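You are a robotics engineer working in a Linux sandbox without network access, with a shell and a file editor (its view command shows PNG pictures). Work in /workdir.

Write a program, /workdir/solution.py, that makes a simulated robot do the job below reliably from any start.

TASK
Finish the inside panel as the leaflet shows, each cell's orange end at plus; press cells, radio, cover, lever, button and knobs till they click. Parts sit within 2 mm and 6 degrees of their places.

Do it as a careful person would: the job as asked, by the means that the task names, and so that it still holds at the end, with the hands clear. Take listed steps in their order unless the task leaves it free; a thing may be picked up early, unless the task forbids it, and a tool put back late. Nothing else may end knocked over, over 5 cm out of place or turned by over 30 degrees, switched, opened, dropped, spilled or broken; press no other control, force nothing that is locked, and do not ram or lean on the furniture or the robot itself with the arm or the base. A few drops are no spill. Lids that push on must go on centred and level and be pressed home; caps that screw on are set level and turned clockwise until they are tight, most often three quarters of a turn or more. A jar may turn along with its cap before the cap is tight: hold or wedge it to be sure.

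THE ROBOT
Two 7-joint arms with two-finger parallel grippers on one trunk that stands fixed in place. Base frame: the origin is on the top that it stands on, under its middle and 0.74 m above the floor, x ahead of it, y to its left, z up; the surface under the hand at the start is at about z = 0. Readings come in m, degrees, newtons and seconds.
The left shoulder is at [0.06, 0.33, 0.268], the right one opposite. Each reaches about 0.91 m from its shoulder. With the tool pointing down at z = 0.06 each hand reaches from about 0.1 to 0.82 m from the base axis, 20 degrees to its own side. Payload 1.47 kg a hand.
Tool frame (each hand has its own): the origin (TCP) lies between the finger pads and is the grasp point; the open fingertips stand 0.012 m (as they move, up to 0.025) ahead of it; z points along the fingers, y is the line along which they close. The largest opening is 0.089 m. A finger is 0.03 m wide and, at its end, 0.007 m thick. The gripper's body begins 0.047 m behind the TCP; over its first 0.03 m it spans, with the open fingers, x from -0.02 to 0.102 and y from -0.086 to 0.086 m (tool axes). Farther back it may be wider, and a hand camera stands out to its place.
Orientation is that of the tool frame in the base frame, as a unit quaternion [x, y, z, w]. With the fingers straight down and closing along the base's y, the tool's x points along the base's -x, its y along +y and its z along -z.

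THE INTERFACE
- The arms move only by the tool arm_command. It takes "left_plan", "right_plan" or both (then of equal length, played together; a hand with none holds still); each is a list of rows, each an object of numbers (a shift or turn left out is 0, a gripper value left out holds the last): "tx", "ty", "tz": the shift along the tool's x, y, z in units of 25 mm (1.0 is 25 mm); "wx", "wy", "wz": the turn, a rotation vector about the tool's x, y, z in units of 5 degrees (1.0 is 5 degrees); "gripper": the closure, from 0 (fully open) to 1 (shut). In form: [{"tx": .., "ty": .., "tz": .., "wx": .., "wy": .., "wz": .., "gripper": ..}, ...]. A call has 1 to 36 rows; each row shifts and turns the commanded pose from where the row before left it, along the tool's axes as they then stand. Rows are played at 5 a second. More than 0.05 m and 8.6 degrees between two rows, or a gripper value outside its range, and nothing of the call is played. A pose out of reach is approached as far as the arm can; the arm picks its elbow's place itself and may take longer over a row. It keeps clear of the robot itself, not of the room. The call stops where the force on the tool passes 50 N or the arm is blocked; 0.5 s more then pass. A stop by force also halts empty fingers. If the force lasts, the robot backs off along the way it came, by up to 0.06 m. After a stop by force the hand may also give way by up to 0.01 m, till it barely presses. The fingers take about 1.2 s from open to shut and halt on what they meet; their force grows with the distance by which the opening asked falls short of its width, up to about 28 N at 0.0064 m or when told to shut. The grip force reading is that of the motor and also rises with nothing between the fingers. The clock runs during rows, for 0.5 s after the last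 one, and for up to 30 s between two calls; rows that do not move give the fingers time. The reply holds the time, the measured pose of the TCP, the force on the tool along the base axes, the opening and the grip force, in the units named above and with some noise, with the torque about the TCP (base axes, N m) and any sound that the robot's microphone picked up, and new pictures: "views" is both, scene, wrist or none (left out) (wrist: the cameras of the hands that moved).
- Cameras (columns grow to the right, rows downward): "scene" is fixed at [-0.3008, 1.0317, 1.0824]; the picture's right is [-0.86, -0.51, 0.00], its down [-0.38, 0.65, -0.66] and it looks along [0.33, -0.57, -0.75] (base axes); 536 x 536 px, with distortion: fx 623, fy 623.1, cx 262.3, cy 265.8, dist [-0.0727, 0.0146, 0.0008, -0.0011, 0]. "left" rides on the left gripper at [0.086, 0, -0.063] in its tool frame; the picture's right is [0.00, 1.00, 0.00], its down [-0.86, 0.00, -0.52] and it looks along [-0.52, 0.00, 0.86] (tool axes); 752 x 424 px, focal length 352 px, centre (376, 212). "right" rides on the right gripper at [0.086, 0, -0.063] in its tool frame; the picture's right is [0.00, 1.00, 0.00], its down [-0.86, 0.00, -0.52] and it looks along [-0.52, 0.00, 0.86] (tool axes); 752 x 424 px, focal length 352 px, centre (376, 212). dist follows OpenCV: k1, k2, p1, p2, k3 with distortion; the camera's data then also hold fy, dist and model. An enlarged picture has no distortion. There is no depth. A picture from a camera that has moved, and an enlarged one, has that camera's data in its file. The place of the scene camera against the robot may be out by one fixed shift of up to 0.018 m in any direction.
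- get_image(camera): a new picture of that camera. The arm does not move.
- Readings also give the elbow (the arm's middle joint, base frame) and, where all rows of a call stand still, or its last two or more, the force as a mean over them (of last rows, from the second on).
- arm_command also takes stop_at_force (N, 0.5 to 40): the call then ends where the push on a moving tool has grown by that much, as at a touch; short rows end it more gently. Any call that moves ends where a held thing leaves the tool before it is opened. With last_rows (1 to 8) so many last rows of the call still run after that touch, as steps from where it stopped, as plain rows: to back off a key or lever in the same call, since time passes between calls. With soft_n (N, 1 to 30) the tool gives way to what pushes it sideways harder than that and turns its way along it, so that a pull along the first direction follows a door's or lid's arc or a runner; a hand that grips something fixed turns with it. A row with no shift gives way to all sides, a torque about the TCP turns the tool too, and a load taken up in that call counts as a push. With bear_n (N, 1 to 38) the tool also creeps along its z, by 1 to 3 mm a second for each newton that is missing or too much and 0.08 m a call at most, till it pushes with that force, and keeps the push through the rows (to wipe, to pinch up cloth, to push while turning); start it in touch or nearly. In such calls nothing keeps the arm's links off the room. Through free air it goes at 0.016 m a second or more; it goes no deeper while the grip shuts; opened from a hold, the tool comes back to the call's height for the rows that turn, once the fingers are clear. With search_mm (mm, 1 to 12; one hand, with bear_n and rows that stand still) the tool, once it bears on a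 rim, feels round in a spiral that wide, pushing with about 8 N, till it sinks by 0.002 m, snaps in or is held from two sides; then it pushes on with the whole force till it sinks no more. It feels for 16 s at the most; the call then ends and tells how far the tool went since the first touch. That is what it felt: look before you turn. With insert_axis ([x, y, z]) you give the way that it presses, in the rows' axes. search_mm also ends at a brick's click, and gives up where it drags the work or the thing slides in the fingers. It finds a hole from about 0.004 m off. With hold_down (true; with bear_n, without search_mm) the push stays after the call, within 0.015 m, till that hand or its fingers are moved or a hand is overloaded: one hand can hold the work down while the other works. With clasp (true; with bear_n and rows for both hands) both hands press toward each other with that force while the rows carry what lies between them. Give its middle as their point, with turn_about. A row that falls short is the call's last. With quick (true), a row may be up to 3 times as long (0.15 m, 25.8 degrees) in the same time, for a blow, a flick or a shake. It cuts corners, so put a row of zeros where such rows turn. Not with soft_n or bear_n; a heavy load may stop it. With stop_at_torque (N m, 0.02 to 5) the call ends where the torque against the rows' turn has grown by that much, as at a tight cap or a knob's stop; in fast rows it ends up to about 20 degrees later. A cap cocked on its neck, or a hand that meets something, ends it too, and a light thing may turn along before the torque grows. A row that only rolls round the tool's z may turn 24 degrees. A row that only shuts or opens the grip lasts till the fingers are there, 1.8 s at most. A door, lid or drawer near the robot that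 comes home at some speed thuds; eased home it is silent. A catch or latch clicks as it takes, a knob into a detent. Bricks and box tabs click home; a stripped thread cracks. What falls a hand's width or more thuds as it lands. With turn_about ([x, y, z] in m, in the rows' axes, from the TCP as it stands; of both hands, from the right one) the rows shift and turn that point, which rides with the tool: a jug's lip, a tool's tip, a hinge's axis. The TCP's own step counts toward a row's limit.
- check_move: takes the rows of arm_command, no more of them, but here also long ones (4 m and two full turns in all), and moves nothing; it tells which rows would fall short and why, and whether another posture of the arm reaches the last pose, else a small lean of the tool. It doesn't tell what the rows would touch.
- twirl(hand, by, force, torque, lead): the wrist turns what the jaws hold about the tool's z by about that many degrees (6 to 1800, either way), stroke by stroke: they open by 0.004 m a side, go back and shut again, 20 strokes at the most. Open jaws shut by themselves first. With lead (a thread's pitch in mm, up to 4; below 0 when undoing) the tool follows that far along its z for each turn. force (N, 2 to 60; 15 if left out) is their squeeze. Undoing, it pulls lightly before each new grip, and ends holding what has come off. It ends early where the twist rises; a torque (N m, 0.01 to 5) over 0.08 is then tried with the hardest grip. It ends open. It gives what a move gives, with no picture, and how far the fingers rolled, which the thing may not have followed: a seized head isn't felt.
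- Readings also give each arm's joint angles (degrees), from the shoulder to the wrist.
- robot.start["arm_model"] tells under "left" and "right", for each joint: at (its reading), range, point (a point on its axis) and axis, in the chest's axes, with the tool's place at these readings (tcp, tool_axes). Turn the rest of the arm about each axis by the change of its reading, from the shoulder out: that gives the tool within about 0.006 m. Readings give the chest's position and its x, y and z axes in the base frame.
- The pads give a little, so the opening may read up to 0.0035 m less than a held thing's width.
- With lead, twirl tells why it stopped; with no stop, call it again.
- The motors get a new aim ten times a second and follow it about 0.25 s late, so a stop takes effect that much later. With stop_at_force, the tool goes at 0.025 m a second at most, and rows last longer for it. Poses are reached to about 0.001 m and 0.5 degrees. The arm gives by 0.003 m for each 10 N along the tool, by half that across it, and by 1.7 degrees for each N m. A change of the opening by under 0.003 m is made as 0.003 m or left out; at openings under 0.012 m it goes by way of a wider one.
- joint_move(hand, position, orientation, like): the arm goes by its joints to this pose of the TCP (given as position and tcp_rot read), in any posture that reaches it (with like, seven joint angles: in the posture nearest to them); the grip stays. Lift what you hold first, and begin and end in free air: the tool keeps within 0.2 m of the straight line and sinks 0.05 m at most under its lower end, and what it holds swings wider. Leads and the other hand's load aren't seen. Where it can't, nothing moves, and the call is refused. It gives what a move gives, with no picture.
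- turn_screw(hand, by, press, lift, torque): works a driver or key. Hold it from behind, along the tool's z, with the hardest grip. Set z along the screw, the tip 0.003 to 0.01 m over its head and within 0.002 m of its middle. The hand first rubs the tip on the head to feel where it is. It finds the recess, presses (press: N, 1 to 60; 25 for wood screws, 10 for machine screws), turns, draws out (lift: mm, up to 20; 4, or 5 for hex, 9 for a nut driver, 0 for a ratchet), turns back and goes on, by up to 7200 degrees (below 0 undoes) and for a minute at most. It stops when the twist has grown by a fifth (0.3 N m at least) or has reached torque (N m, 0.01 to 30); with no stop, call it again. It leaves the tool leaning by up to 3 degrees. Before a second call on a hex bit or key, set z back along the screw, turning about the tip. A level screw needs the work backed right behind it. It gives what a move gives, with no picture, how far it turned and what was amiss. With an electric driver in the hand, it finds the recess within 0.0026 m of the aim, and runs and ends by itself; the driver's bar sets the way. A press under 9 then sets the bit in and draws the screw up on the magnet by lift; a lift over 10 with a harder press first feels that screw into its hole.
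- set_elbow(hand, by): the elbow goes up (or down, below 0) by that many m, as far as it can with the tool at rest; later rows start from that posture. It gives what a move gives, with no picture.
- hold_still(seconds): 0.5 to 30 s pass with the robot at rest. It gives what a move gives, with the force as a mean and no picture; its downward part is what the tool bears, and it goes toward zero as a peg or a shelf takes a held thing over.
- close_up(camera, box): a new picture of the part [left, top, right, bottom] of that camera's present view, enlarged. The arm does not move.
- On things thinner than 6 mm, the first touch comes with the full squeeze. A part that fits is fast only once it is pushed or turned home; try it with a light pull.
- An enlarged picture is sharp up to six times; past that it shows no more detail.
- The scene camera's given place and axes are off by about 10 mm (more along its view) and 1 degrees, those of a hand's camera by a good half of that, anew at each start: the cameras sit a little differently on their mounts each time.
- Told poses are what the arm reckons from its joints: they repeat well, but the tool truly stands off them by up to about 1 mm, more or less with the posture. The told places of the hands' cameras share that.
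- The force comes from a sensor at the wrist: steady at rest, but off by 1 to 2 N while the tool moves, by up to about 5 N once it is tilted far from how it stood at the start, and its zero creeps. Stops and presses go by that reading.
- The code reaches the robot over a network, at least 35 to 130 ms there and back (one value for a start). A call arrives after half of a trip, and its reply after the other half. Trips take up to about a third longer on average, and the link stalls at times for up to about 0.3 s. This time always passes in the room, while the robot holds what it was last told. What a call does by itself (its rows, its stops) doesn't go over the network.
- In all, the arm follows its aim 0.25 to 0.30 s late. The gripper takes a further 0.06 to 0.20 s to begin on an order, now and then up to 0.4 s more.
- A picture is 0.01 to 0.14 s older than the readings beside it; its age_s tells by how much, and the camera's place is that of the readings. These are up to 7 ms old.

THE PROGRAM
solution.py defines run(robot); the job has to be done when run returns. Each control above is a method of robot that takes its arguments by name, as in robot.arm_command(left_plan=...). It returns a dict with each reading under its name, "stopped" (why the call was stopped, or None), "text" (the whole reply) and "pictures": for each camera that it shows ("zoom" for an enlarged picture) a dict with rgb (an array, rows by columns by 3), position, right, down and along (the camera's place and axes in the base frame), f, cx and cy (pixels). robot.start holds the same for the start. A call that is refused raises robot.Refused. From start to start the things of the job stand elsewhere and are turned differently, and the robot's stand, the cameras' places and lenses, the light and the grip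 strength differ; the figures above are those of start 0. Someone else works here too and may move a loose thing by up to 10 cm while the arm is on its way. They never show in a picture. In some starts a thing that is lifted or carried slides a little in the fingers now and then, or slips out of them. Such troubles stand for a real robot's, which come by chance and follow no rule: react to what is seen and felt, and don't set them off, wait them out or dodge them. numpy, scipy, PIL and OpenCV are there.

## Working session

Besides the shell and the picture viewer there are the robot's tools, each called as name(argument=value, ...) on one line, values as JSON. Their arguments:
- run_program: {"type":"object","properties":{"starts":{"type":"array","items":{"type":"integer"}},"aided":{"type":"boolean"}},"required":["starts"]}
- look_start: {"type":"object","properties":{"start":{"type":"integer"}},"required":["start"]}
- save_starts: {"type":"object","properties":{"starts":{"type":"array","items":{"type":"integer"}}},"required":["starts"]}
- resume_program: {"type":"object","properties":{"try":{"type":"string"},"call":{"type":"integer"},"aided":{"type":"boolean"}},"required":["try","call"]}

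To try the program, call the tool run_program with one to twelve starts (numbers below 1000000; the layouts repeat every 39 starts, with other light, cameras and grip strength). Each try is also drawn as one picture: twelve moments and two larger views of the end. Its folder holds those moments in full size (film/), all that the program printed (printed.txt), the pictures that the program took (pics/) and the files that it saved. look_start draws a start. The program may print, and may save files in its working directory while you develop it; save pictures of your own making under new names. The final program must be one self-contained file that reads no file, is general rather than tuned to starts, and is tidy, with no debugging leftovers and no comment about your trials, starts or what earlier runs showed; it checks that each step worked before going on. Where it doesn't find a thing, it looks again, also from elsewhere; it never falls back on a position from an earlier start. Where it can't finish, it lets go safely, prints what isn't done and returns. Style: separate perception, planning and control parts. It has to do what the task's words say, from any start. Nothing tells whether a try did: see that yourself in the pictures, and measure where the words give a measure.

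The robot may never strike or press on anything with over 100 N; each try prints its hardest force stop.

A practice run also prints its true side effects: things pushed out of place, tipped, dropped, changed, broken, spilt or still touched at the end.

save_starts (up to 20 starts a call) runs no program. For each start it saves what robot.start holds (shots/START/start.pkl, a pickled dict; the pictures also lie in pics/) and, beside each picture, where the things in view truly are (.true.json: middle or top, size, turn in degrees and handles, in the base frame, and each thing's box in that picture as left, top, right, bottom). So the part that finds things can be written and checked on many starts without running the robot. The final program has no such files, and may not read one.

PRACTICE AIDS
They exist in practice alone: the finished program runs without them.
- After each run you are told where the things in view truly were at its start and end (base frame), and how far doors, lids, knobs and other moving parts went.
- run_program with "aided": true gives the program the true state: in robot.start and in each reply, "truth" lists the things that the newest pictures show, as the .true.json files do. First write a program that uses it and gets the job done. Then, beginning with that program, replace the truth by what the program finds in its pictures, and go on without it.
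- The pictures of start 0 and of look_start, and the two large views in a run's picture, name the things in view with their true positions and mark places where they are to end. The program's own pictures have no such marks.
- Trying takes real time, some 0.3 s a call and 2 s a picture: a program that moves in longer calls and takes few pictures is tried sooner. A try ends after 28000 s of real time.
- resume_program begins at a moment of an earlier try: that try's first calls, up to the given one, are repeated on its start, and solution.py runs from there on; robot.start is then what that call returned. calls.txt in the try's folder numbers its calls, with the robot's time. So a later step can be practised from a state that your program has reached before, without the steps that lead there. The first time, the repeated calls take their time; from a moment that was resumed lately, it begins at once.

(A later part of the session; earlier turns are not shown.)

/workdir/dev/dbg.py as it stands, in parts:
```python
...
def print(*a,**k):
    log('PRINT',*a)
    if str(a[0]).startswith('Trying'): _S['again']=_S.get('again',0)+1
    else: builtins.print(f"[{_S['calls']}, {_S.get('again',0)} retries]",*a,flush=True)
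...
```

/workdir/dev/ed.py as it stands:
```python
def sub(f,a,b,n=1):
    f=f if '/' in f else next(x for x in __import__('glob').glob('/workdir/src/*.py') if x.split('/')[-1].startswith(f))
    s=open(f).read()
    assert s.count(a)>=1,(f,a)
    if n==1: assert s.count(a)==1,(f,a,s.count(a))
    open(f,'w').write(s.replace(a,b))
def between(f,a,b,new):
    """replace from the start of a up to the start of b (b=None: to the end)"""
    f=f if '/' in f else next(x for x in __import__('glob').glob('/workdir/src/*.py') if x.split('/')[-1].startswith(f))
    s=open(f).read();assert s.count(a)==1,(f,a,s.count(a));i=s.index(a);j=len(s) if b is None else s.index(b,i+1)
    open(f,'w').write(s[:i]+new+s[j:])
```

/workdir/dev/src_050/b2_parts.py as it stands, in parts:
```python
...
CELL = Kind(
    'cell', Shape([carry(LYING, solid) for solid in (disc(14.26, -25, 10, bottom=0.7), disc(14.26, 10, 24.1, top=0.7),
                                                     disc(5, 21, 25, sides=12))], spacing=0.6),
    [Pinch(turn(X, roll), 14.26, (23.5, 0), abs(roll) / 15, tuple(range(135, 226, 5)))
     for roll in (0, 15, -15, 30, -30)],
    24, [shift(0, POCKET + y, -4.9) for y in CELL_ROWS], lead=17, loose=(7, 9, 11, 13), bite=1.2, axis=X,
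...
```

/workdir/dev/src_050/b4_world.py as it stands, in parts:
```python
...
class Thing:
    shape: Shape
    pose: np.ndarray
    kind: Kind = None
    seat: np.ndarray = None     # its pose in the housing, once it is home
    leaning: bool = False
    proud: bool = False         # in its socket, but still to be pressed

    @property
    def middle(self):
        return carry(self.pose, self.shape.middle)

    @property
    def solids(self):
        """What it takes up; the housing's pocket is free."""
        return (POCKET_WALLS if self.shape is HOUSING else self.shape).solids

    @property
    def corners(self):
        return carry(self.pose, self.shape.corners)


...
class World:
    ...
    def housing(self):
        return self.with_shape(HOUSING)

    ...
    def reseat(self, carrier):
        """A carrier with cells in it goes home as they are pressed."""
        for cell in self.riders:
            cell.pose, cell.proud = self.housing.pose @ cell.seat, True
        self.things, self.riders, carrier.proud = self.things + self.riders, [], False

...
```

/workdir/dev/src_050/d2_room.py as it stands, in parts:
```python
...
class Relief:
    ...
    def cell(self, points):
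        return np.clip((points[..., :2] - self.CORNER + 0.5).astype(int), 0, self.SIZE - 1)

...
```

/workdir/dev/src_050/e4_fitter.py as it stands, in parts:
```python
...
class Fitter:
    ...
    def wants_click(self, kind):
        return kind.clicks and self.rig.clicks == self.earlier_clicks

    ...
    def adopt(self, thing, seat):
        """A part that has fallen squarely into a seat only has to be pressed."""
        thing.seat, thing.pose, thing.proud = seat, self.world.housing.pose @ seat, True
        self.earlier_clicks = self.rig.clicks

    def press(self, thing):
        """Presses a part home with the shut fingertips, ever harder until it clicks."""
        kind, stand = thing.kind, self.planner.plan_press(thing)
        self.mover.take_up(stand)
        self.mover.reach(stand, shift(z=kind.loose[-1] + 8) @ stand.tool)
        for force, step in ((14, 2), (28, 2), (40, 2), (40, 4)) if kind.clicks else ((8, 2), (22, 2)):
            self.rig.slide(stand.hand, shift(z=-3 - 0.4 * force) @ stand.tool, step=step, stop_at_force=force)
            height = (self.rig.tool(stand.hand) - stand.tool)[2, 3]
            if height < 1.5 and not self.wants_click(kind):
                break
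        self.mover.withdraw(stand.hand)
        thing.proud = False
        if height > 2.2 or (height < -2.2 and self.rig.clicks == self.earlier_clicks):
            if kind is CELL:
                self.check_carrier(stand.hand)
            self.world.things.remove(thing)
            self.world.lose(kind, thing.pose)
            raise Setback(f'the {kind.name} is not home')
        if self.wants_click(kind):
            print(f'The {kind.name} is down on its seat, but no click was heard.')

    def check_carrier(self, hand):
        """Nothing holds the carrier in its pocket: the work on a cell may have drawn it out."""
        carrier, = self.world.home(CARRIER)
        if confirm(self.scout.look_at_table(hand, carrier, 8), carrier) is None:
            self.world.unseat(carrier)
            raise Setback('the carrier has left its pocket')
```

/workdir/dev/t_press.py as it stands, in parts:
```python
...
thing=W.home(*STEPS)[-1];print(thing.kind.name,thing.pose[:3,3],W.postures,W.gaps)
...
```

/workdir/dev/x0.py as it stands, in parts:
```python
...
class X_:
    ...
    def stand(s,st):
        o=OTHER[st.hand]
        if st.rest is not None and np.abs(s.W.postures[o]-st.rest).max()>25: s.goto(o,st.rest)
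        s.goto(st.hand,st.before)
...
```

```bash
cd /workdir; cat > /tmp/e.py <<'EOF'
exec(open('/workdir/dev/ed.py').read())
sub('b4', """    proud: bool = False         # in its socket, but still to be pressed
""", """    proud: bool = False         # in its socket, but still to be pressed
    found_seated: bool = False  # it was seen sitting in its seat, and may have clicked before
""")
sub('b4', """            cell.pose, cell.proud = self.housing.pose @ cell.seat, True
""", """            cell.pose, cell.proud, cell.found_seated = self.housing.pose @ cell.seat, True, True
""")
sub('e4', """        thing.seat, thing.pose, thing.proud = seat, self.world.housing.pose @ seat, True
""", """        thing.seat, thing.pose, thing.proud, thing.found_seated = seat, self.world.housing.pose @ seat, True, True
""")
sub('e4', """        if height > 2.2 or (height < -2.2 and self.rig.clicks == self.earlier_clicks):
            if kind is CELL:
                self.check_carrier(stand.hand)
            self.world.things.remove(thing)
""", """        misplaced = height > 2.2 or (height < -2.2 and self.rig.clicks == self.earlier_clicks)
        if misplaced and kind is CELL:
            self.check_carrier(stand.hand)
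        if misplaced or (self.wants_click(kind) and not thing.found_seated):
            self.world.things.remove(thing)
""")
EOF
python3 /tmp/e.py; diff -r src dev/src_050; awk 'length>120' src/*.py; grep -n "def seat_under" -A32 src/*.py; sed -n 285,320p src/c3_parts.py
```

```text
diff -r src/b4_world.py dev/src_050/b4_world.py
13d12
<     found_seated: bool = False  # it was seen sitting in its seat, and may have clicked before
170c169
<             cell.pose, cell.proud, cell.found_seated = self.housing.pose @ cell.seat, True, True
---
>             cell.pose, cell.proud = self.housing.pose @ cell.seat, True
diff -r src/c3_parts.py dev/src_050/c3_parts.py
295c295
<     """The pose in the tool of a held part, which may have slid or swivelled between the pads."""
---
>     """The pose in the tool of a held part, which may have slid or swivelled between the pads, downward most likely."""
298,299c298,299
<     def after_slide(x, z):
<         start = tool @ shift(x, 0, z) @ load.in_tool
---
>     def after_slide(way):
>         start = tool @ shift(*way * tool[2, :3] * (-1, 0, -1)) @ load.in_tool
304,306c304
<     slid = after_slide(0, 0)
<     if max(held.support, slid.support) < 0.7 and held.outline < 0.75:
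<         slid = max([slid] + [after_slide(x, z) for x in (-8, -4, 0, 4, 8) for z in (0, 7)], key=lambda fit: fit.support)
---
>     slid = max(map(after_slide, (0, 7) if held.support < 0.7 else (0,)), key=lambda fit: fit.support)
diff -r src/e4_fitter.py dev/src_050/e4_fitter.py
186c186
<         thing.seat, thing.pose, thing.proud, thing.found_seated = seat, self.world.housing.pose @ seat, True, True
---
>         thing.seat, thing.pose, thing.proud = seat, self.world.housing.pose @ seat, True
201,204c201,203
<         misplaced = height > 2.2 or (height < -2.2 and self.rig.clicks == self.earlier_clicks)
<         if misplaced and kind is CELL:
<             self.check_carrier(stand.hand)
<         if misplaced or (self.wants_click(kind) and not thing.found_seated):
---
>         if height > 2.2 or (height < -2.2 and self.rig.clicks == self.earlier_clicks):
>             if kind is CELL:
>                 self.check_carrier(stand.hand)
src/c3_parts.py:220:def seat_under(kind, T, world):
src/c3_parts.py-221-    """The free seat that a part lies squarely in or just above, if any."""
src/c3_parts.py-222-    for seat in (seat @ spin for seat in world.free_seats(kind) for spin in kind.turns):
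src/c3_parts.py-223-        distance, angle = apart(world.housing.pose @ seat, T)
src/c3_parts.py-224-        if norm((T - world.housing.pose @ seat)[:2, 3]) < 3.5 and angle < 9 and distance < kind.lead:
src/c3_parts.py-225-            return seat
src/c3_parts.py-226-    return None
src/c3_parts.py-227-
src/c3_parts.py-228-
src/c3_parts.py-229-def possible(found, world):
src/c3_parts.py-230-    """Whether a part can be there: it neither hangs in the air nor lies inside something, other than its socket."""
src/c3_parts.py-231-    kind, points = found.kind, carry(found.pose, found.kind.probes)
src/c3_parts.py-232-    over = points[:, 2] - world.ground_under(points)
src/c3_parts.py-233-    sunk = points[over.max(axis=0) < -4]
src/c3_parts.py-234-    sockets = [inverse(world.housing.pose @ seat) for seat in world.free_seats(kind)]
src/c3_parts.py-235-    ends = [found.pose] + ([found.pose @ kind.badge.flip] if kind.badge else [])
src/c3_parts.py-236-    upright = any(norm((back @ T)[:2, 3]) < 6 and abs(T[2, 2]) > 0.85 and (back @ T)[2, 3] > -3
src/c3_parts.py-237-                  for T in ends for back in sockets)
src/c3_parts.py-238-    return upright or over.min() < 4 and (
src/c3_parts.py-239-        not len(sunk) or any(kind.shape.distance(carry(back, sunk)).max() < 3 for back in sockets))
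src/c3_parts.py-240-
src/c3_parts.py-241-
src/c3_parts.py-242-def at_sockets(kind, world):
src/c3_parts.py-243-    """Rough poses for a part that has fallen into a free socket, squarely or cocked in its mouth."""
src/c3_parts.py-244-    seats = [world.housing.pose @ seat @ spin for seat in world.free_seats(kind)
src/c3_parts.py-245-             for spin in kind.turns[:1 if kind.order > 4 else 2]]
src/c3_parts.py-246-    middle = kind.shape.middle
src/c3_parts.py-247-    cocked = [shift(*middle) @ turn(axis, angle) @ shift(*-middle) for axis in (X, Y) for angle in (-35, 35)]
src/c3_parts.py-248-    return ([shift(z=height) @ T for T in seats for height in np.linspace(0, kind.lead, 3)]
src/c3_parts.py-249-            + [shift(z=kind.lead / 2) @ T @ tilt for T in seats[:1] for tilt in cocked])
src/c3_parts.py-250-
src/c3_parts.py-251-
src/c3_parts.py-252-def search(views, patch, kind, world):

def confirm(view, thing):
    """The pose of a loose part as a new view shows it, or None if it is no longer there."""
    spread = (2, 2, 1, 2, 2, 2) if thing.leaning else (3, 3, 0.2, 0.3, 0.3, 3)
    found = match(view, thing.kind, thing.pose, spread, 6)
    turned = thing.kind.badge and badge_evidence(view, thing.kind, found.pose) < -0.4
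    return found.pose if found.quality > GOOD_MATCH - (0.15 if thing.leaning else 0.08) and not turned else None


def find_in_hand(view, tool, load, slack=1.0):
    """The pose in the tool of a held part, which may have slid or swivelled between the pads."""
    pads, sights = tool @ shift(z=tip_reach(load.width) - 4), [(view, load.kind.shape)]

    def after_slide(x, z):
        start = tool @ shift(x, 0, z) @ load.in_tool
        fit = fit_shape(sights, start, (4, 0.3 * slack, 4, 0.5 * slack, 12, 2), pads, 12)
        return fit_shape(sights, fit.pose, (1, 0.3, 1, 0.5, 3, 2), pads, 2.5)

    held = fit_shape(sights, tool @ load.in_tool, np.array([0.6, 0.3, 0.6, 0.5, 3, 2]) * slack, pads, 2.5 * slack)
    slid = after_slide(0, 0)
    if max(held.support, slid.support) < 0.7 and held.outline < 0.75:
        slid = max([slid] + [after_slide(x, z) for x in (-8, -4, 0, 4, 8) for z in (0, 7)], key=lambda fit: fit.support)
    return inverse(tool) @ (slid if slid.support > held.support + 0.1 else held).pose


def find_socket(views, housing, seat, base=None):
    """Where a seat lies, from ever closer views of the housing and of the part that forms its socket, if any."""
    for view, doubt in zip(views, (2.0, 0.7)):
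        fit = fit_shape([(view, HOUSING)], housing, np.array([1, 1, 0, 0, 0, 0.2]) * doubt,
                        housing @ shift(y=seat[1, 3]), 2 * doubt)
        housing = fit.pose if fit.support > 0.25 else housing
    if base is None:
        return housing, housing @ seat
    view = copy.copy(views[-1])
    view.blockers = [(shape, T) for shape, T in view.blockers if shape is not base.kind.shape]
    start = housing @ base.seat
```

```bash
cd /workdir; cat src/e3_scout.py
```

```text
# ======================================================================================
# Control: looking
# ======================================================================================

class Scout:
    """Takes the pictures that keep the world's record of the table true."""
    BEARINGS = (95, 40, -15, -70)

    def __init__(self, mover):
        self.mover, self.rig, self.planner, self.world = mover, mover.rig, mover.planner, mover.world
        self.mount_support = {hand: 0.0 for hand in OTHER}
        self.surveys = 0
        self.remedies = []      # what is left to try should the part in work be missed
        self.doubt = 5          # the misfit up to which a patch is worth a look for it
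        self.hunches = []       # matches for it that were too weak to act on at once

    def look(self, hand, points=None, margin=4.0, ignoring=()):
        """A view that knows what stands in it."""
        view = self.rig.look(hand, points, margin)
        view.blockers = [(finger_shape(round(self.world.gaps[whose])),
                          view.tool if whose == hand else self.rig.tool(whose)) for whose in OTHER]
        view.blockers += [(thing.shape, thing.pose) for thing in self.world.besides(*ignoring) if thing.kind]
        return view

    def look_at_table(self, hand, thing, margin):
        """A close view of something that lies about; the board under it is set right on the way."""
        world, view = self.world, self.look(hand, thing.corners, margin, ignoring=[thing])
        boards = [board for board in world.furniture if board.shape in BOARDS]
        for board in boards:
            if board.shape.distance(carry(inverse(board.pose), thing.middle)) < 30:
                fit = fit_shape([(view, board.shape)], board.pose, (2, 2, 0, 0, 0, 0.5), shift(*thing.middle), 4)
                board.pose = fit.pose if fit.support > 0.35 else board.pose
        grounds = [other.shape for other in world.home(*STEPS) if other.kind is not CELL]
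        view.foreign = foreign(view, world.furniture)
        view.taken = view.cover([item for item in view.blockers if item[0] not in grounds], 1).astype(np.float32)
        if isinstance(thing, Patch) and thing.suspect in PALE:
            view.taken[view.cover([(PEGS, board.pose) for board in boards if board.shape is PARTS_BOARD], 1)] = 1
        view.blockers += [(other.shape, other.pose) for other in world.furniture
                          if other.shape in (*BOARDS, MAST, ARM_FOOT)]
        view.blockers.append((POCKET_WALLS, world.housing.pose @ SUNKEN))
        return view

    def calibrate(self, hand, open_view):
        views, gaps = [open_view], [self.world.gaps[hand]]
        for gap in (62, 35, 12):
            self.rig.set_gap(hand, gap, pause=1)
            views.append(self.rig.look(hand))
            gaps.append(self.world.gaps[hand])
        mount, support = find_mount(views, gaps)
        if support > self.mount_support[hand]:
            self.rig.mounts[hand], self.mount_support[hand] = mount, support

    def overviews(self):
        """Views of the whole table, from other places at each survey."""
        views, aside = [], (0, 14, -14)[self.surveys % 3]
        for hand in OTHER:
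            mine = []
            for bearing in self.BEARINGS[::-SIDE[hand]]:
                try:
                    self.mover.take_up(self.planner.plan_overview(hand, min(bearing + aside, 100)))
                except Blocked:
                    continue
                mine.append(self.look(hand))
                if self.mount_support[hand] < 0.52:
                    self.calibrate(hand, mine[-1])
            if (gains := find_gains(mine)) is not None:
                self.rig.gains[hand] = gains
            for view in mine:
                view.pose, view.gains = view.tool @ self.rig.mounts[hand], self.rig.gains[hand]
            views += mine
        if not views:
            raise Blocked('no camera could be brought over the table')
        return views

    def survey(self, keen=False):
        """Forgets where all loose things are and charts the table anew."""
        world = self.world
        unseen = [] if world.with_shape(EASEL) else [Thing(AHEAD, np.eye(4))]
        boards = [thing for thing in world.things if thing.shape in BOARDS]
        for thing in world.loose(*STEPS):
            if world.level_at(thing.middle[None, :2]) > BOARD_TOP + 1:
                world.lose(thing.kind, thing.pose)
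        charted = [patch for patch in world.patches if patch.pose[2, 3] < BOARD_TOP + 1]
        world.things = world.besides(*world.loose(*STEPS), *charted) + unseen
        try:
            views = self.overviews()
        finally:
            world.things = world.besides(*unseen)
        self.surveys += 1
        world.table, found = find_furniture(views, world.besides(*boards, *world.patches))
        world.things = world.besides(*(world.with_shape(thing.shape) for thing in found)) + found
        if world.with_shape(PARTS_BOARD) and not world.home(SPINDLE):
            world.things.append(Thing(SPINDLE.shape, world.with_shape(PARTS_BOARD).pose @ shift(*HOLDER), SPINDLE))
        world.things += Chart(views, world.besides(*world.patches)).patches(world.table, keen)

    def watcher(self, patch):
        """The hand whose camera has a good view of a patch from where it is, if any."""
        for hand in OTHER:
            camera = self.rig.tool(hand) @ self.rig.mounts[hand]
            local = carry(inverse(camera), patch.corners)
            in_frame = (np.abs(local[:, :2] / local[:, 2:] + (0, 0.2)) < (0.8, 0.35)).all()
            slant = tilt_of(unit(camera[:3, 3] - patch.middle))
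            well_placed = in_frame and 150 < local[:, 2].mean() < 380 and 12 < slant < 42
            if well_placed and self.planner.in_sight(patch, camera[:3, 3]):
                return hand
        return None

    def face(self, patch):
        """Brings a camera to a new side of the patch; the hand is returned."""
        hand = None if patch.looks else self.watcher(patch)
        patch.looks.append(np.zeros(2))
        if not hand:
            stand = self.planner.plan_look(patch)
            self.mover.take_up(stand)
            hand = stand.hand
        patch.looks[-1] = unit((carry(self.rig.tool(hand), CAMERA[:3, 3]) - patch.middle)[:2])
        return hand

    def chart_from(self, hand):
        """What this hand's camera shows of the table besides the things that are known."""
        return Chart([self.look(hand)], self.world.besides(*self.world.patches))

    def look_round(self, hand, patch):
        """Charts the table round a place where a part is missed; whatever is new there may be that part."""
        world, chart = self.world, self.chart_from(hand)
        for new in chart.patches(world.table):
            away = norm((new.middle - patch.middle)[:2])
            known = any(norm((new.middle - old.middle)[:2]) < 20 for old in world.patches if old is not patch)
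            if STRAY_REACH / 2 < away < 220 and new.size[1] < 220 and not known:
                new.suspect, new.stray = patch.suspect, True
                world.things.append(new)
        around = patch.middle[:2] + circle(STRAY_REACH)
        would_show = not (patch.suspect in PALE and world.level_at(around).any())
        if would_show and chart.bare[chart.inside(around)].mean() > 0.9:
            world.things.remove(patch)

    def identify(self, patch, wanted):
        """The part at a patch, or None. One view will do for a part that rests where the survey saw it."""
        kinds, again = sorted(filter(self.world.free_seats, STEPS), key=patch.misfit), len(patch.views) > 1
        kinds = [kind for kind in kinds if patch.misfit(kind) < patch.misfit(kinds[0]) + (4 if again else 1.3)]
        found = None if patch.stray else recognise(patch.views[-1], patch, kinds, self.world)
        patch.suspect = found.kind if found else patch.suspect
        if found and not found.leaning:
            return self.oriented(found, patch)
        kind = patch.suspect or (wanted if wanted in kinds[:4] else None)
        found = search(patch.views, patch, kind, self.world) if kind and again else None
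        if found and found.quality > SURE_MATCH:
            return self.oriented(found, patch)
        if found and kind is wanted:
            self.hunches.append(right_way_round(patch.views, found) or found)
        return None

    def oriented(self, found, patch):
        """The match with its ends the right way round; if the views don't tell, None, and a better look is prepared."""
        turned = right_way_round(patch.views if found.leaning else patch.views[-1:], found)
        if not turned:
            if patch.stray:
                self.world.things = self.world.besides(*self.world.strays(found.kind))
                patch = self.world.mark(found.kind, found.pose)
            patch.toward = found.pose[:2, :3] @ found.kind.badge.facing
        return turned

    def enter(self, found):
        """Puts a part on record in place of the patches that it explains."""
        thing = Thing(found.kind.shape, found.pose, found.kind, leaning=found.leaning)
        outline = cv2.convexHull(thing.corners[:, :2].astype(np.float32))
        explained = [patch for patch in self.world.patches
                     if cv2.pointPolygonTest(outline, tuple(patch.middle[:2]), True) > -8]
        self.world.things = self.world.besides(*explained, *self.world.strays(found.kind)) + [thing]

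    def inspect(self, patch, wanted=None):
        """Looks at a patch from close by; it may turn out to be a part or, after three looks, none."""
        if len(patch.looks) >= 3:
            self.world.things.remove(patch)
            return
        hand = self.face(patch)
        if patch.stray and not patch.views:
            self.look_round(hand, patch)
        if patch not in self.world.things:
            return
        margin = STRAY_REACH + 10 if patch.stray or (patch.views and not patch.suspect) else 14
        patch.views = patch.views[-1:] + [self.look_at_table(hand, patch, margin)]
        if found := self.identify(patch, wanted):
            self.world.things.remove(patch)
            self.enter(found)
            if (patch.size > Patch.of(found.kind, found.pose).size + 12).any():
                self.world.things += self.rest_of(patch, hand)

    def look_into(self, matters):
        """Has a close look or two at each patch that matters."""
        while patches := [patch for patch in self.world.patches if len(patch.looks) < 2 and matters(patch)]:
            self.inspect(patches[0])

    def rest_of(self, patch, hand):
        """What the parts on record leave unexplained of a patch, shadows apart: parts that touch make one patch."""
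        return [rest for rest in self.chart_from(hand).patches(self.world.table)
                if rest.size[0] > 9 and (rest.hues['blue'] < 0.8 or self.world.unfinished(RADIO))
                and patch.shape.distance(carry(inverse(patch.pose), rest.middle)) < 3]

    def suspect_boards(self, kind):
        """A pale part on a board doesn't show on a chart: each piece of the boards has to be searched."""
        for board in (thing for thing in self.world.furniture if thing.shape in BOARDS and kind in PALE):
            reach = np.maximum(board.shape.high[:2] - 35, 0)
            for x, y, _ in lattice((*-reach, 0), (*reach, 0), 2 * STRAY_REACH):
                self.world.lose(kind, board.pose @ shift(x, y))

    def suspect_housing(self, kind):
        """Nor does what has fallen on the housing or its fixture."""
        for y in (-125, -60, 0, 60, 125):
            self.world.lose(kind, self.world.housing.pose @ shift(y=y))

    def follow_hunch(self, times=1):
        """Takes the best of the weak matches for the part, if it has come up so many times at one place."""
        def elsewhere(found):
            return [other for other in self.hunches if apart(other.pose, found.pose)[0] > 10]

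        repeated = [found for found in self.hunches if len(self.hunches) - len(elsewhere(found)) >= times]
        for best in heaviest(repeated, 1):
            self.hunches = elsewhere(best)
            self.enter(best)

    def expect(self, kind):
        """Starts afresh on the ways to find a part of this kind."""
        self.hunches, self.doubt = [], 5
        self.remedies = [self.survey, lambda: self.follow_hunch(times=2), lambda: self.suspect_boards(kind),
                         lambda: self.suspect_housing(kind), lambda: self.survey(keen=True)] + [self.follow_hunch] * 3

    def find(self, kind):
        """A loose part of the kind, with what lies round it known too."""
        world = self.world
        while not world.loose(kind) or world.strays(kind):
            if likely := [patch for patch in world.patches if patch.misfit(kind) < self.doubt]:
                with contextlib.suppress(Blocked):
                    self.inspect(min(likely, key=lambda patch: patch.misfit(kind) + len(patch.looks) / 2), kind)
            elif self.remedies:
                self.doubt = np.inf
                self.remedies.pop(0)()
            else:
                raise GiveUp(f'the {kind.name} is nowhere to be seen')
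        thing = max(world.loose(kind), key=lambda thing: round(thing.middle[2] / 10))
        self.look_into(lambda patch: norm(patch.middle - thing.middle) < patch.shape.radius + thing.shape.radius + 45)
        return thing
```

```bash
cd /workdir; cat dev/build.sh; dev/build.sh; python3 -c "
import ast;ast.parse(open('solution.py').read());print('ok')"; python3 -m pyflakes solution.py 2>&1 | head; md5sum solution.py; wc solution.py; grep -n -i "debug\|dbg\|open(\|pickle\|truth" solution.py | head; rm -rf dev/src_051; cp -r src dev/src_051
```

```text
#!/bin/bash
# usage: build.sh [extra dev files]  -> solution.py
cd /workdir
python3 - "$@" <<'PY'
import glob,sys
parts=[open(f).read().rstrip('\n') for f in sorted(glob.glob('src/*.py'))+sys.argv[1:]]
open('solution.py','w').write('\n\n\n'.join(parts)+'\n')
PY
python3 -m py_compile solution.py && wc -l solution.py
2836 solution.py
ok
python3.13: No module named pyflakes
c2301a229de4167b9b1f9572996d3220  solution.py
  2836  17564 149668 solution.py
```

run_program(starts=[307,315,316,317,318,319,320,321,322,323,324,325])

```text
start 307: the program ran to its end; ended at 815 s after 414 calls; force stops 0; side effects: none; picture: runs/051_start307/film.png
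truly, at the start (base frame, m): cell carrier middle [0.386, -0.133, 0.011], turned 92.0 degrees; return spring cassette middle [0.368, 0.021, 0.009], turned -36.0 degrees; lever spindle middle [0.248, 0.442, 0.025], turned -92.0 degrees; radio module middle [0.159, 0.039, 0.005], turned 141.0 degrees; alkaline cell middle [0.238, -0.188, 0.012], turned -110.0 degrees; alkaline cell middle [0.221, -0.233, 0.012], turned 70.0 degrees; alkaline cell middle [0.205, -0.278, 0.012], turned 70.0 degrees; alkaline cell middle [0.188, -0.323, 0.012], turned -110.0 degrees; cell cover middle [0.339, -0.25, 0.009], turned 100.0 degrees; paddle lever middle [0.079, 0.081, 0.01], turned -59.0 degrees; lever button middle [0.201, 0.53, 0.007], turned 153.0 degrees; thumb turn knob middle [0.408, 0.419, 0.013], turned -138.0 degrees; privacy turn knob middle [0.287, 0.418, 0.015], turned 84.0 degrees; inside panel leaflet middle [0.587, -0.022, 0.133], turned -95.0 degrees; lever parts board middle [0.28, 0.365, 0.013], turned -92.0 degrees; inside panel housing middle [0.27, 0.05, 0.022], turned -90.0 degrees
truly, at the end (base frame, m): return spring cassette middle [0.27, 0.062, 0.034], turned -90.0 degrees; radio module middle [0.27, 0.01, 0.033], turned 90.0 degrees; cell cover middle [0.27, -0.06, 0.044], turned -90.0 degrees; paddle lever middle [0.27, 0.036, 0.059], turned -89.0 degrees; lever button middle [0.27, 0.062, 0.075], turned -61.0 degrees; thumb turn knob middle [0.27, 0.118, 0.039], turned 90.0 degrees; privacy turn knob middle [0.27, 0.166, 0.039], turned -90.0 degrees
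All parts are fitted.

start 315: the program ran to its end; ended at 868 s after 427 calls; force stops 0; side effects: none; picture: runs/051_start315/film.png
truly, at the start (base frame, m): cell carrier middle [0.138, 0.089, 0.011], turned -77.0 degrees; return spring cassette middle [0.496, 0.37, 0.009], turned -36.0 degrees; lever spindle middle [0.212, 0.529, 0.025], turned -89.0 degrees; radio module middle [0.386, 0.077, 0.005], turned -96.0 degrees; alkaline cell middle [0.226, -0.083, 0.012], turned -128.0 degrees; alkaline cell middle [0.197, -0.121, 0.012], turned 52.0 degrees; alkaline cell middle [0.167, -0.159, 0.012], turned 52.0 degrees; alkaline cell middle [0.138, -0.197, 0.012], turned -128.0 degrees; cell cover middle [0.37, -0.164, 0.009], turned -119.0 degrees; paddle lever middle [0.292, 0.631, 0.01], turned -36.0 degrees; lever button middle [0.138, 0.26, 0.007], turned -118.0 degrees; thumb turn knob middle [0.408, 0.324, 0.013], turned -25.0 degrees; privacy turn knob middle [0.301, 0.521, 0.018], turned -164.0 degrees; inside panel leaflet middle [0.577, 0.034, 0.133], turned -97.0 degrees; lever parts board middle [0.249, 0.455, 0.013], turned -89.0 degrees; inside panel housing middle [0.27, 0.15, 0.022], turned -90.0 degrees
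truly, at the end (base frame, m): return spring cassette middle [0.271, 0.163, 0.034], turned -90.0 degrees; radio module middle [0.271, 0.11, 0.033], turned 90.0 degrees; cell cover middle [0.27, 0.04, 0.044], turned 90.0 degrees; paddle lever middle [0.271, 0.136, 0.059], turned -90.0 degrees; lever button middle [0.27, 0.162, 0.075], turned 165.0 degrees; thumb turn knob middle [0.27, 0.218, 0.039], turned -90.0 degrees; privacy turn knob middle [0.27, 0.266, 0.039], turned 90.0 degrees
All parts are fitted.

start 316: the program ran to its end; ended at 970 s after 467 calls; force stops 0; side effects: none; picture: runs/051_start316/film.png
truly, at the start (base frame, m): cell carrier middle [0.423, -0.478, 0.011], turned 106.0 degrees; return spring cassette middle [0.052, -0.178, 0.009], turned 21.0 degrees; lever spindle middle [0.2, 0.2, 0.025], turned -90.0 degrees; radio module middle [0.344, 0.059, 0.005], turned -109.0 degrees; alkaline cell middle [0.118, -0.464, 0.012], turned -108.0 degrees; alkaline cell middle [0.104, -0.509, 0.012], turned 72.0 degrees; alkaline cell middle [0.089, -0.555, 0.012], turned 72.0 degrees; alkaline cell middle [0.075, -0.601, 0.012], turned -108.0 degrees; cell cover middle [0.478, -0.623, 0.009], turned 144.0 degrees; paddle lever middle [0.284, 0.189, 0.015], turned -133.0 degrees; lever button middle [0.342, -0.319, 0.007], turned -34.0 degrees; thumb turn knob middle [0.124, 0.038, 0.013], turned 146.0 degrees; privacy turn knob middle [0.098, -0.105, 0.013], turned 151.0 degrees; inside panel leaflet middle [0.492, -0.175, 0.133], turned -95.0 degrees; inside panel housing middle [0.22, -0.2, 0.022], turned -90.0 degrees; cell board middle [0.096, -0.533, 0.005], turned -108.0 degrees
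truly, at the end (base frame, m): return spring cassette middle [0.221, -0.189, 0.034], turned 90.0 degrees; radio module middle [0.22, -0.24, 0.033], turned -91.0 degrees; cell cover middle [0.22, -0.31, 0.044], turned 90.0 degrees; paddle lever middle [0.22, -0.214, 0.059], turned -90.0 degrees; lever button middle [0.22, -0.188, 0.075], turned 136.0 degrees; thumb turn knob middle [0.22, -0.132, 0.039], turned -90.0 degrees; privacy turn knob middle [0.22, -0.084, 0.039], turned 90.0 degrees
Trying again: the cell lies a little otherwise than it seemed.
Trying again: the cell lies a little otherwise than it seemed.
Trying again: the fingers missed the cassette.
All parts are fitted.

start 317: the program ran to its end; ended at 1006 s after 486 calls; force stops 1, the hardest at 53 N; side effects: none; picture: runs/051_start317/film.png
truly, at the start (base frame, m): cell carrier middle [0.35, -0.202, 0.011], turned -68.0 degrees; return spring cassette middle [0.434, 0.036, 0.009], turned 43.0 degrees; lever spindle middle [0.26, 0.566, 0.025], turned -85.0 degrees; radio module middle [0.188, 0.045, 0.005], turned -142.0 degrees; alkaline cell middle [0.185, -0.083, 0.012], turned -101.0 degrees; alkaline cell middle [0.175, -0.13, 0.012], turned 79.0 degrees; alkaline cell middle [0.166, -0.177, 0.012], turned 79.0 degrees; alkaline cell middle [0.156, -0.224, 0.012], turned -101.0 degrees; cell cover middle [0.314, -0.323, 0.009], turned 160.0 degrees; paddle lever middle [0.355, 0.32, 0.012], turned -129.0 degrees; lever button middle [0.185, 0.411, 0.007], turned -165.0 degrees; thumb turn knob middle [0.445, 0.19, 0.013], turned 65.0 degrees; privacy turn knob middle [0.172, 0.194, 0.013], turned -30.0 degrees; inside panel housing middle [0.27,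 0.15, 0.022], turned -90.0 degrees; inside panel leaflet middle [0.601, 0.157, 0.133], turned -91.0 degrees; lever parts board middle [0.301, 0.494, 0.013], turned -85.0 degrees
truly, at the end (base frame, m): return spring cassette middle [0.27, 0.163, 0.034], turned -90.0 degrees; radio module middle [0.271, 0.11, 0.033], turned -90.0 degrees; cell cover middle [0.27, 0.04, 0.044], turned -90.0 degrees; paddle lever middle [0.271, 0.136, 0.059], turned -90.0 degrees; lever button middle [0.27, 0.162, 0.075], turned 134.0 degrees; thumb turn knob middle [0.27, 0.218, 0.039], turned 90.0 degrees; privacy turn knob middle [0.27, 0.266, 0.039], turned 91.0 degrees
Trying again: the cell slipped out of the fingers.
Trying again: the fingers missed the thumb knob.
All parts are fitted.

start 318: the program ran to its end; ended at 846 s after 428 calls; force stops 0; side effects: none; picture: runs/051_start318/film.png
truly, at the start (base frame, m): cell carrier middle [0.32, -0.343, 0.011], turned -94.0 degrees; return spring cassette middle [0.167, -0.044, 0.009], turned 22.0 degrees; lever spindle middle [0.25, 0.3, 0.025], turned -90.0 degrees; radio module middle [0.417, 0.015, 0.005], turned -64.0 degrees; alkaline cell middle [0.202, -0.326, 0.012], turned -97.0 degrees; alkaline cell middle [0.196, -0.374, 0.012], turned 83.0 degrees; alkaline cell middle [0.19, -0.421, 0.012], turned 83.0 degrees; alkaline cell middle [0.184, -0.469, 0.012], turned -97.0 degrees; cell cover middle [0.405, -0.174, 0.009], turned -176.0 degrees; paddle lever middle [0.091, 0.207, 0.01], turned 120.0 degrees; lever button middle [0.396, -0.059, 0.007], turned -150.0 degrees; thumb turn knob middle [0.321, 0.381, 0.013], turned -167.0 degrees; privacy turn knob middle [0.362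, 0.017, 0.013], turned -22.0 degrees; inside panel leaflet middle [0.599, -0.174, 0.133], turned -87.0 degrees; inside panel housing middle [0.27, -0.1, 0.022], turned -90.0 degrees; lever parts board middle [0.285, 0.225, 0.013], turned -90.0 degrees
truly, at the end (base frame, m): return spring cassette middle [0.27, -0.088, 0.034], turned 90.0 degrees; radio module middle [0.27, -0.14, 0.033], turned -90.0 degrees; cell cover middle [0.27, -0.21, 0.044], turned 90.0 degrees; paddle lever middle [0.27, -0.114, 0.059], turned -90.0 degrees; lever button middle [0.27, -0.088, 0.075], turned 74.0 degrees; thumb turn knob middle [0.27, -0.032, 0.039], turned -91.0 degrees; privacy turn knob middle [0.27, 0.016, 0.039], turned 90.0 degrees
All parts are fitted.

start 319: the program ran to its end; ended at 818 s after 422 calls; force stops 0; side effects: none; picture: runs/051_start319/film.png
truly, at the start (base frame, m): cell carrier middle [0.206, -0.228, 0.011], turned 110.0 degrees; return spring cassette middle [0.495, 0.468, 0.009], turned 39.0 degrees; lever spindle middle [0.24, 0.684, 0.025], turned -93.0 degrees; radio module middle [0.364, 0.212, 0.005], turned -162.0 degrees; alkaline cell middle [0.146, 0.08, 0.012], turned -94.0 degrees; alkaline cell middle [0.143, 0.032, 0.012], turned 86.0 degrees; alkaline cell middle [0.139, -0.016, 0.012], turned 86.0 degrees; alkaline cell middle [0.136, -0.064, 0.012], turned -94.0 degrees; cell cover middle [0.319, -0.265, 0.009], turned 104.0 degrees; paddle lever middle [0.243, 0.754, 0.01], turned 148.0 degrees; thumb turn knob middle [0.414, 0.417, 0.013], turned 141.0 degrees; privacy turn knob middle [0.367, 0.268, 0.013], turned -1.0 degrees; inside panel leaflet middle [0.588, 0.161, 0.133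], turned -85.0 degrees; inside panel housing middle [0.27, 0.25, 0.022], turned -90.0 degrees; cell board middle [0.141, 0.007, 0.005], turned -94.0 degrees; lever parts board middle [0.272, 0.608, 0.013], turned -93.0 degrees
truly, at the end (base frame, m): return spring cassette middle [0.27, 0.263, 0.034], turned 90.0 degrees; radio module middle [0.27, 0.211, 0.033], turned 89.0 degrees; cell cover middle [0.27, 0.14, 0.044], turned -90.0 degrees; paddle lever middle [0.27, 0.236, 0.059], turned -90.0 degrees; lever button middle [0.27, 0.262, 0.075], turned -165.0 degrees; thumb turn knob middle [0.27, 0.318, 0.039], turned 90.0 degrees; privacy turn knob middle [0.27, 0.366, 0.039], turned 91.0 degrees
All parts are fitted.

start 320: the program ran to its end; ended at 848 s after 435 calls; force stops 0; side effects: none; picture: runs/051_start320/film.png
truly, at the start (base frame, m): cell carrier middle [0.429, -0.39, 0.011], turned -100.0 degrees; return spring cassette middle [0.339, -0.027, 0.009], turned -6.0 degrees; lever spindle middle [0.25, 0.25, 0.025], turned -90.0 degrees; radio module middle [0.185, -0.323, 0.005], turned 53.0 degrees; alkaline cell middle [0.301, -0.404, 0.012], turned -100.0 degrees; alkaline cell middle [0.293, -0.451, 0.012], turned 80.0 degrees; alkaline cell middle [0.285, -0.499, 0.012], turned 80.0 degrees; alkaline cell middle [0.278, -0.546, 0.012], turned -100.0 degrees; cell cover middle [0.036, -0.512, 0.009], turned 86.0 degrees; paddle lever middle [0.159, 0.049, 0.01], turned -65.0 degrees; lever button middle [0.466, 0.172, 0.007], turned -134.0 degrees; thumb turn knob middle [0.396, 0.127, 0.013], turned -8.0 degrees; privacy turn knob middle [0.172, -0.038, 0.013], turned -21.0 degrees; inside panel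 leaflet middle [0.548, -0.08, 0.133], turned -85.0 degrees; inside panel housing middle [0.27, -0.15, 0.022], turned -90.0 degrees; lever parts board middle [0.285, 0.175, 0.013], turned -90.0 degrees
truly, at the end (base frame, m): return spring cassette middle [0.271, -0.139, 0.034], turned 90.0 degrees; radio module middle [0.271, -0.19, 0.033], turned -90.0 degrees; cell cover middle [0.271, -0.26, 0.044], turned -90.0 degrees; paddle lever middle [0.271, -0.164, 0.059], turned -90.0 degrees; lever button middle [0.271, -0.138, 0.075], turned 45.0 degrees; thumb turn knob middle [0.271, -0.082, 0.039], turned -91.0 degrees; privacy turn knob middle [0.27, -0.034, 0.039], turned 90.0 degrees
Trying again: the lever did not find its socket.
All parts are fitted.

start 321: the program ran to its end; ended at 938 s after 460 calls; force stops 0; side effects: none; picture: runs/051_start321/film.png
truly, at the start (base frame, m): cell carrier middle [0.382, -0.226, 0.011], turned -99.0 degrees; return spring cassette middle [0.433, -0.04, 0.009], turned 96.0 degrees; lever spindle middle [0.25, 0.402, 0.025], turned -89.0 degrees; radio module middle [0.378, -0.021, 0.005], turned -17.0 degrees; alkaline cell middle [0.234, -0.259, 0.012], turned -103.0 degrees; alkaline cell middle [0.223, -0.306, 0.012], turned 77.0 degrees; alkaline cell middle [0.212, -0.352, 0.012], turned 77.0 degrees; alkaline cell middle [0.201, -0.399, 0.012], turned -103.0 degrees; cell cover middle [0.46, -0.346, 0.009], turned -24.0 degrees; paddle lever middle [0.347, 0.328, 0.016], turned -106.0 degrees; lever button middle [0.396, 0.452, 0.007], turned 127.0 degrees; thumb turn knob middle [0.436, 0.258, 0.013], turned -1.0 degrees; privacy turn knob middle [0.151, 0.257, 0.013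], turned 128.0 degrees; inside panel leaflet middle [0.596, 0.016, 0.133], turned -95.0 degrees; inside panel housing middle [0.27, 0.0, 0.022], turned -90.0 degrees; lever parts board middle [0.287, 0.328, 0.013], turned -89.0 degrees
truly, at the end (base frame, m): return spring cassette middle [0.271, 0.012, 0.034], turned 90.0 degrees; radio module middle [0.271, -0.04, 0.033], turned 90.0 degrees; cell cover middle [0.271, -0.11, 0.044], turned -90.0 degrees; paddle lever middle [0.27, -0.014, 0.059], turned -90.0 degrees; lever button middle [0.27, 0.012, 0.075], turned 0.0 degrees; thumb turn knob middle [0.27, 0.068, 0.039], turned 90.0 degrees; privacy turn knob middle [0.27, 0.116, 0.039], turned 90.0 degrees
Trying again: the cover slipped out of the fingers.
Trying again: the fingers missed the cover.
Trying again: the button slipped out of the fingers.
All parts are fitted.

start 322: the program ran to its end; ended at 914 s after 472 calls; force stops 0; side effects: none; picture: runs/051_start322/film.png
truly, at the start (base frame, m): cell carrier middle [0.083, -0.114, 0.011], turned 43.0 degrees; return spring cassette middle [0.085, 0.453, 0.009], turned 133.0 degrees; lever spindle middle [0.262, 0.436, 0.025], turned -86.0 degrees; radio module middle [0.352, -0.15, 0.005], turned -117.0 degrees; alkaline cell middle [0.25, -0.187, 0.012], turned -90.0 degrees; alkaline cell middle [0.25, -0.235, 0.012], turned 90.0 degrees; alkaline cell middle [0.25, -0.283, 0.012], turned 90.0 degrees; alkaline cell middle [0.25, -0.331, 0.012], turned -90.0 degrees; cell cover middle [0.412, -0.448, 0.009], turned -63.0 degrees; paddle lever middle [0.307, 0.395, 0.015], turned 97.0 degrees; lever button middle [0.312, 0.308, 0.012], turned 74.0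 degrees; thumb turn knob middle [0.354, 0.311, 0.018], turned -87.0 degrees; privacy turn knob middle [0.157, 0.5, 0.013], turned 131.0 degrees; lever parts board middle [0.302, 0.363, 0.013], turned -86.0 degrees; inside panel leaflet middle [0.598, -0.018, 0.133], turned -85.0 degrees; inside panel housing middle [0.27, 0.05, 0.022], turned -90.0 degrees
truly, at the end (base frame, m): return spring cassette middle [0.27, 0.062, 0.034], turned 91.0 degrees; radio module middle [0.27, 0.01, 0.033], turned -90.0 degrees; cell cover middle [0.27, -0.06, 0.044], turned 90.0 degrees; paddle lever middle [0.27, 0.036, 0.059], turned -90.0 degrees; lever button middle [0.27, 0.062, 0.075], turned -30.0 degrees; thumb turn knob middle [0.27, 0.118, 0.039], turned 90.0 degrees; privacy turn knob middle [0.27, 0.166, 0.039], turned 90.0 degrees
Trying again: the fingers missed the radio.
All parts are fitted.

start 323: the program ran to its end; ended at 1014 s after 501 calls; force stops 0; side effects: none; picture: runs/051_start323/film.png
truly, at the start (base frame, m): cell carrier middle [0.335, -0.11, 0.011], turned -36.0 degrees; return spring cassette middle [0.403, 0.368, 0.009], turned 46.0 degrees; lever spindle middle [0.207, 0.604, 0.025], turned -100.0 degrees; radio module middle [0.373, 0.518, 0.005], turned -173.0 degrees; alkaline cell middle [0.152, -0.008, 0.012], turned -107.0 degrees; alkaline cell middle [0.138, -0.054, 0.012], turned 73.0 degrees; alkaline cell middle [0.124, -0.1, 0.012], turned 73.0 degrees; alkaline cell middle [0.109, -0.146, 0.012], turned -107.0 degrees; cell cover middle [0.365, -0.29, 0.009], turned -138.0 degrees; paddle lever middle [0.27, 0.551, 0.015], turned 169.0 degrees; lever button middle [0.185, 0.241,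 0.007], turned 0.0 degrees; thumb turn knob middle [0.17, 0.177, 0.013], turned 148.0 degrees; privacy turn knob middle [0.426, 0.112, 0.013], turned -93.0 degrees; inside panel leaflet middle [0.585, 0.175, 0.133], turned -96.0 degrees; inside panel housing middle [0.27, 0.15, 0.022], turned -90.0 degrees; lever parts board middle [0.229, 0.524, 0.013], turned -100.0 degrees
truly, at the end (base frame, m): return spring cassette middle [0.27, 0.163, 0.034], turned -90.0 degrees; radio module middle [0.27, 0.111, 0.033], turned 90.0 degrees; cell cover middle [0.27, 0.041, 0.044], turned -90.0 degrees; paddle lever middle [0.27, 0.137, 0.059], turned -90.0 degrees; lever button middle [0.27, 0.163, 0.075], turned 165.0 degrees; thumb turn knob middle [0.27, 0.219, 0.039], turned 92.0 degrees; privacy turn knob middle [0.27, 0.267, 0.039], turned -90.0 degrees
Trying again: the cell slipped out of the fingers.
Trying again: the fingers missed the cover.
Trying again: the lever slipped out of the fingers.
All parts are fitted.

start 324: the program ran to its end; ended at 851 s after 426 calls; force stops 0; side effects: none; picture: runs/051_start324/film.png
truly, at the start (base frame, m): cell carrier middle [0.533, -0.45, 0.011], turned -56.0 degrees; return spring cassette middle [0.184, 0.108, 0.009], turned 89.0 degrees; lever spindle middle [0.295, 0.364, 0.025], turned -102.0 degrees; radio module middle [0.463, 0.01, 0.005], turned 163.0 degrees; alkaline cell middle [0.23, -0.275, 0.012], turned -108.0 degrees; alkaline cell middle [0.215, -0.321, 0.012], turned 72.0 degrees; alkaline cell middle [0.2, -0.367, 0.012], turned 72.0 degrees; alkaline cell middle [0.185, -0.412, 0.012], turned -108.0 degrees; cell cover middle [0.34, -0.544, 0.009],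 turned 16.0 degrees; paddle lever middle [0.394, 0.079, 0.01], turned -10.0 degrees; lever button middle [0.152, -0.051, 0.007], turned 133.0 degrees; thumb turn knob middle [0.111, 0.226, 0.013], turned -121.0 degrees; privacy turn knob middle [0.391, -0.023, 0.013], turned -119.0 degrees; inside panel leaflet middle [0.61, 0.042, 0.133], turned -91.0 degrees; inside panel housing middle [0.27, -0.05, 0.022], turned -90.0 degrees; cell board middle [0.207, -0.345, 0.005], turned -108.0 degrees
truly, at the end (base frame, m): return spring cassette middle [0.27, -0.038, 0.034], turned 90.0 degrees; radio module middle [0.27, -0.089, 0.033], turned 90.0 degrees; cell cover middle [0.27, -0.159, 0.044], turned 90.0 degrees; paddle lever middle [0.27, -0.063, 0.059], turned -90.0 degrees; lever button middle [0.27, -0.037, 0.075], turned 90.0 degrees; thumb turn knob middle [0.27, 0.019, 0.039], turned -90.0 degrees; privacy turn knob middle [0.27, 0.067, 0.039], turned 90.0 degrees
All parts are fitted.

start 325: the program ran to its end; ended at 215 s after 93 calls; force stops 0; side effects: inside carrier is still touched; picture: runs/051_start325/film.png
truly, at the start (base frame, m): cell carrier middle [0.393, -0.361, 0.011], turned -7.0 degrees; return spring cassette middle [0.451, 0.108, 0.009], turned -53.0 degrees; lever spindle middle [0.252, 0.257, 0.025], turned -90.0 degrees; radio module middle [0.432, 0.036, 0.005], turned -156.0 degrees; alkaline cell middle [0.248, -0.432, 0.012], turned -122.0 degrees; alkaline cell middle [0.223, -0.473, 0.012], turned 58.0 degrees; alkaline cell middle [0.197, -0.513, 0.012], turned 58.0 degrees; alkaline cell middle [0.172, -0.554, 0.012], turned -122.0 degrees; cell cover middle [0.464, -0.595,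 0.009], turned 106.0 degrees; paddle lever middle [0.425, -0.04, 0.01], turned 13.0 degrees; lever button middle [0.406, -0.158, 0.007], turned 98.0 degrees; thumb turn knob middle [0.127, 0.075, 0.013], turned -75.0 degrees; inside panel leaflet middle [0.592, -0.188, 0.133], turned -93.0 degrees; cell board middle [0.209, -0.494, 0.005], turned -122.0 degrees; inside panel housing middle [0.27, -0.15, 0.022], turned -90.0 degrees; lever parts board middle [0.287, 0.182, 0.013], turned -90.0 degrees
truly, at the end (base frame, m): cell carrier middle [0.106, -0.836, 0.342], turned -85.0 degrees; return spring cassette middle [0.451, 0.108, 0.009], turned -53.0 degrees; lever spindle middle [0.252, 0.257, 0.025], turned -90.0 degrees; radio module middle [0.27, -0.19, 0.033], turned -90.0 degrees; alkaline cell middle [0.248, -0.432, 0.012], turned -122.0 degrees; alkaline cell middle [0.223, -0.473, 0.012], turned 58.0 degrees; alkaline cell middle [0.197, -0.513, 0.012], turned 58.0 degrees; alkaline cell middle [0.172, -0.554, 0.012], turned -122.0 degrees; cell cover middle [0.464, -0.595, 0.009], turned 106.0 degrees; paddle lever middle [0.425, -0.04, 0.01], turned 13.0 degrees; lever button middle [0.406, -0.158, 0.007], turned 98.0 degrees; thumb turn knob middle [0.127, 0.075, 0.013], turned -75.0 degrees
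Trying again: no posture found for the next move.
Trying again: no posture found for the next move.
Trying again: no posture found for the next move.
Trying again: no posture found for the next move.
Trying again: no posture found for the next move.
Trying again: no posture found for the next move.
Trying again: no posture found for the next move.
Trying again: no posture found for the next move.
Trying again: no posture found for the next move.
Trying again: no posture found for the next move.
Trying again: no posture found for the next move.
Trying again: no posture found for the next move.
Trying again: no posture found for the next move.
Trying again: no posture found for the next move.
Trying again: no posture found for the next move.
Trying again: no posture found for the next move.
Trying again: no posture found for the next move.
Trying again: no posture found for the next move.
Trying again: no posture found for the next move.
Trying again: no posture found for the next move.
Trying again: no posture found for the next move.
Trying again: no posture found for the next move.
Trying again: no posture found for the next move.
Trying again: no posture found for the next move.
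Trying again: no posture found for the next move.
Trying again: no posture found for the next move.
Trying again: no posture found for the next move.
Trying again: no posture found for the next move.
Trying again: no posture found for the next move.
Stopped, as the carrier could not be fitted. Not fitted: carrier, cell, cover, cassette, spindle, lever, button, privacy knob, thumb knob.
```

```bash
cd /workdir; ls runs/051_start325 runs/051_start325/pics | head -80; cat runs/051_start325/calls.txt | tail -40 | cut -c1-260
```

```text
runs/051_start325:
calls.txt
film
film.png
pics
printed.txt
solution.py

runs/051_start325/pics:
000_left.json
000_left.png
000_right.json
000_right.png
000_scene.json
000_scene.png
006_left.json
006_left.png
008_left.json
008_left.png
010_left.json
010_left.png
013_left.json
013_left.png
018_left.json
018_left.png
021_left.json
021_left.png
025_left.json
025_left.png
029_right.json
029_right.png
031_right.json
031_right.png
033_right.json
033_right.png
035_right.json
035_right.png
039_right.json
039_right.png
041_right.json
041_right.png
044_right.json
044_right.png
047_zoom.json
047_zoom.png
050_zoom.json
050_zoom.png
053_zoom.json
053_zoom.png
054_right.json
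054_right.png
056_zoom.json
056_zoom.png
061_zoom.json
061_zoom.png
067_zoom.json
067_zoom.png
074_zoom.json
074_zoom.png
081_zoom.json
081_zoom.png
089_left.json
089_left.png
090_zoom.json
090_zoom.png
102_zoom.json
102_zoom.png
103_right.json
103_right.png
108_zoom.json
108_zoom.png
114_zoom.json
114_zoom.png
54 107.5 s close_up
55 115.7 s joint_move
56 118.3 s arm_command
57 121.5 s joint_move
58 124.5 s joint_move
59 124.5 s close_up
60 126.3 s arm_command
61 128.8 s arm_command
62 130.4 s arm_command
63 131.6 s arm_command
64 133.4 s arm_command
65 133.5 s close_up
66 136.6 s joint_move
67 139.2 s joint_move
68 143.5 s joint_move
69 146.9 s joint_move
70 148.1 s arm_command
71 148.2 s get_image
72 148.3 s close_up
73 150.2 s arm_command
74 153.2 s arm_command
75 155.4 s arm_command
76 157.1 s arm_command
77 158.9 s arm_command
78 161.9 s arm_command
79 165.1 s joint_move
80 167.3 s joint_move
81 170.4 s joint_move
82 170.5 s close_up
83 180.6 s get_image
84 183.7 s arm_command
85 184.8 s joint_move
86 184.9 s check_move
87 185.0 s close_up
88 186.9 s arm_command
89 189.3 s arm_command
90 191.2 s arm_command
91 193.5 s arm_command
92 193.6 s close_up
93 215.4 s joint_move
```

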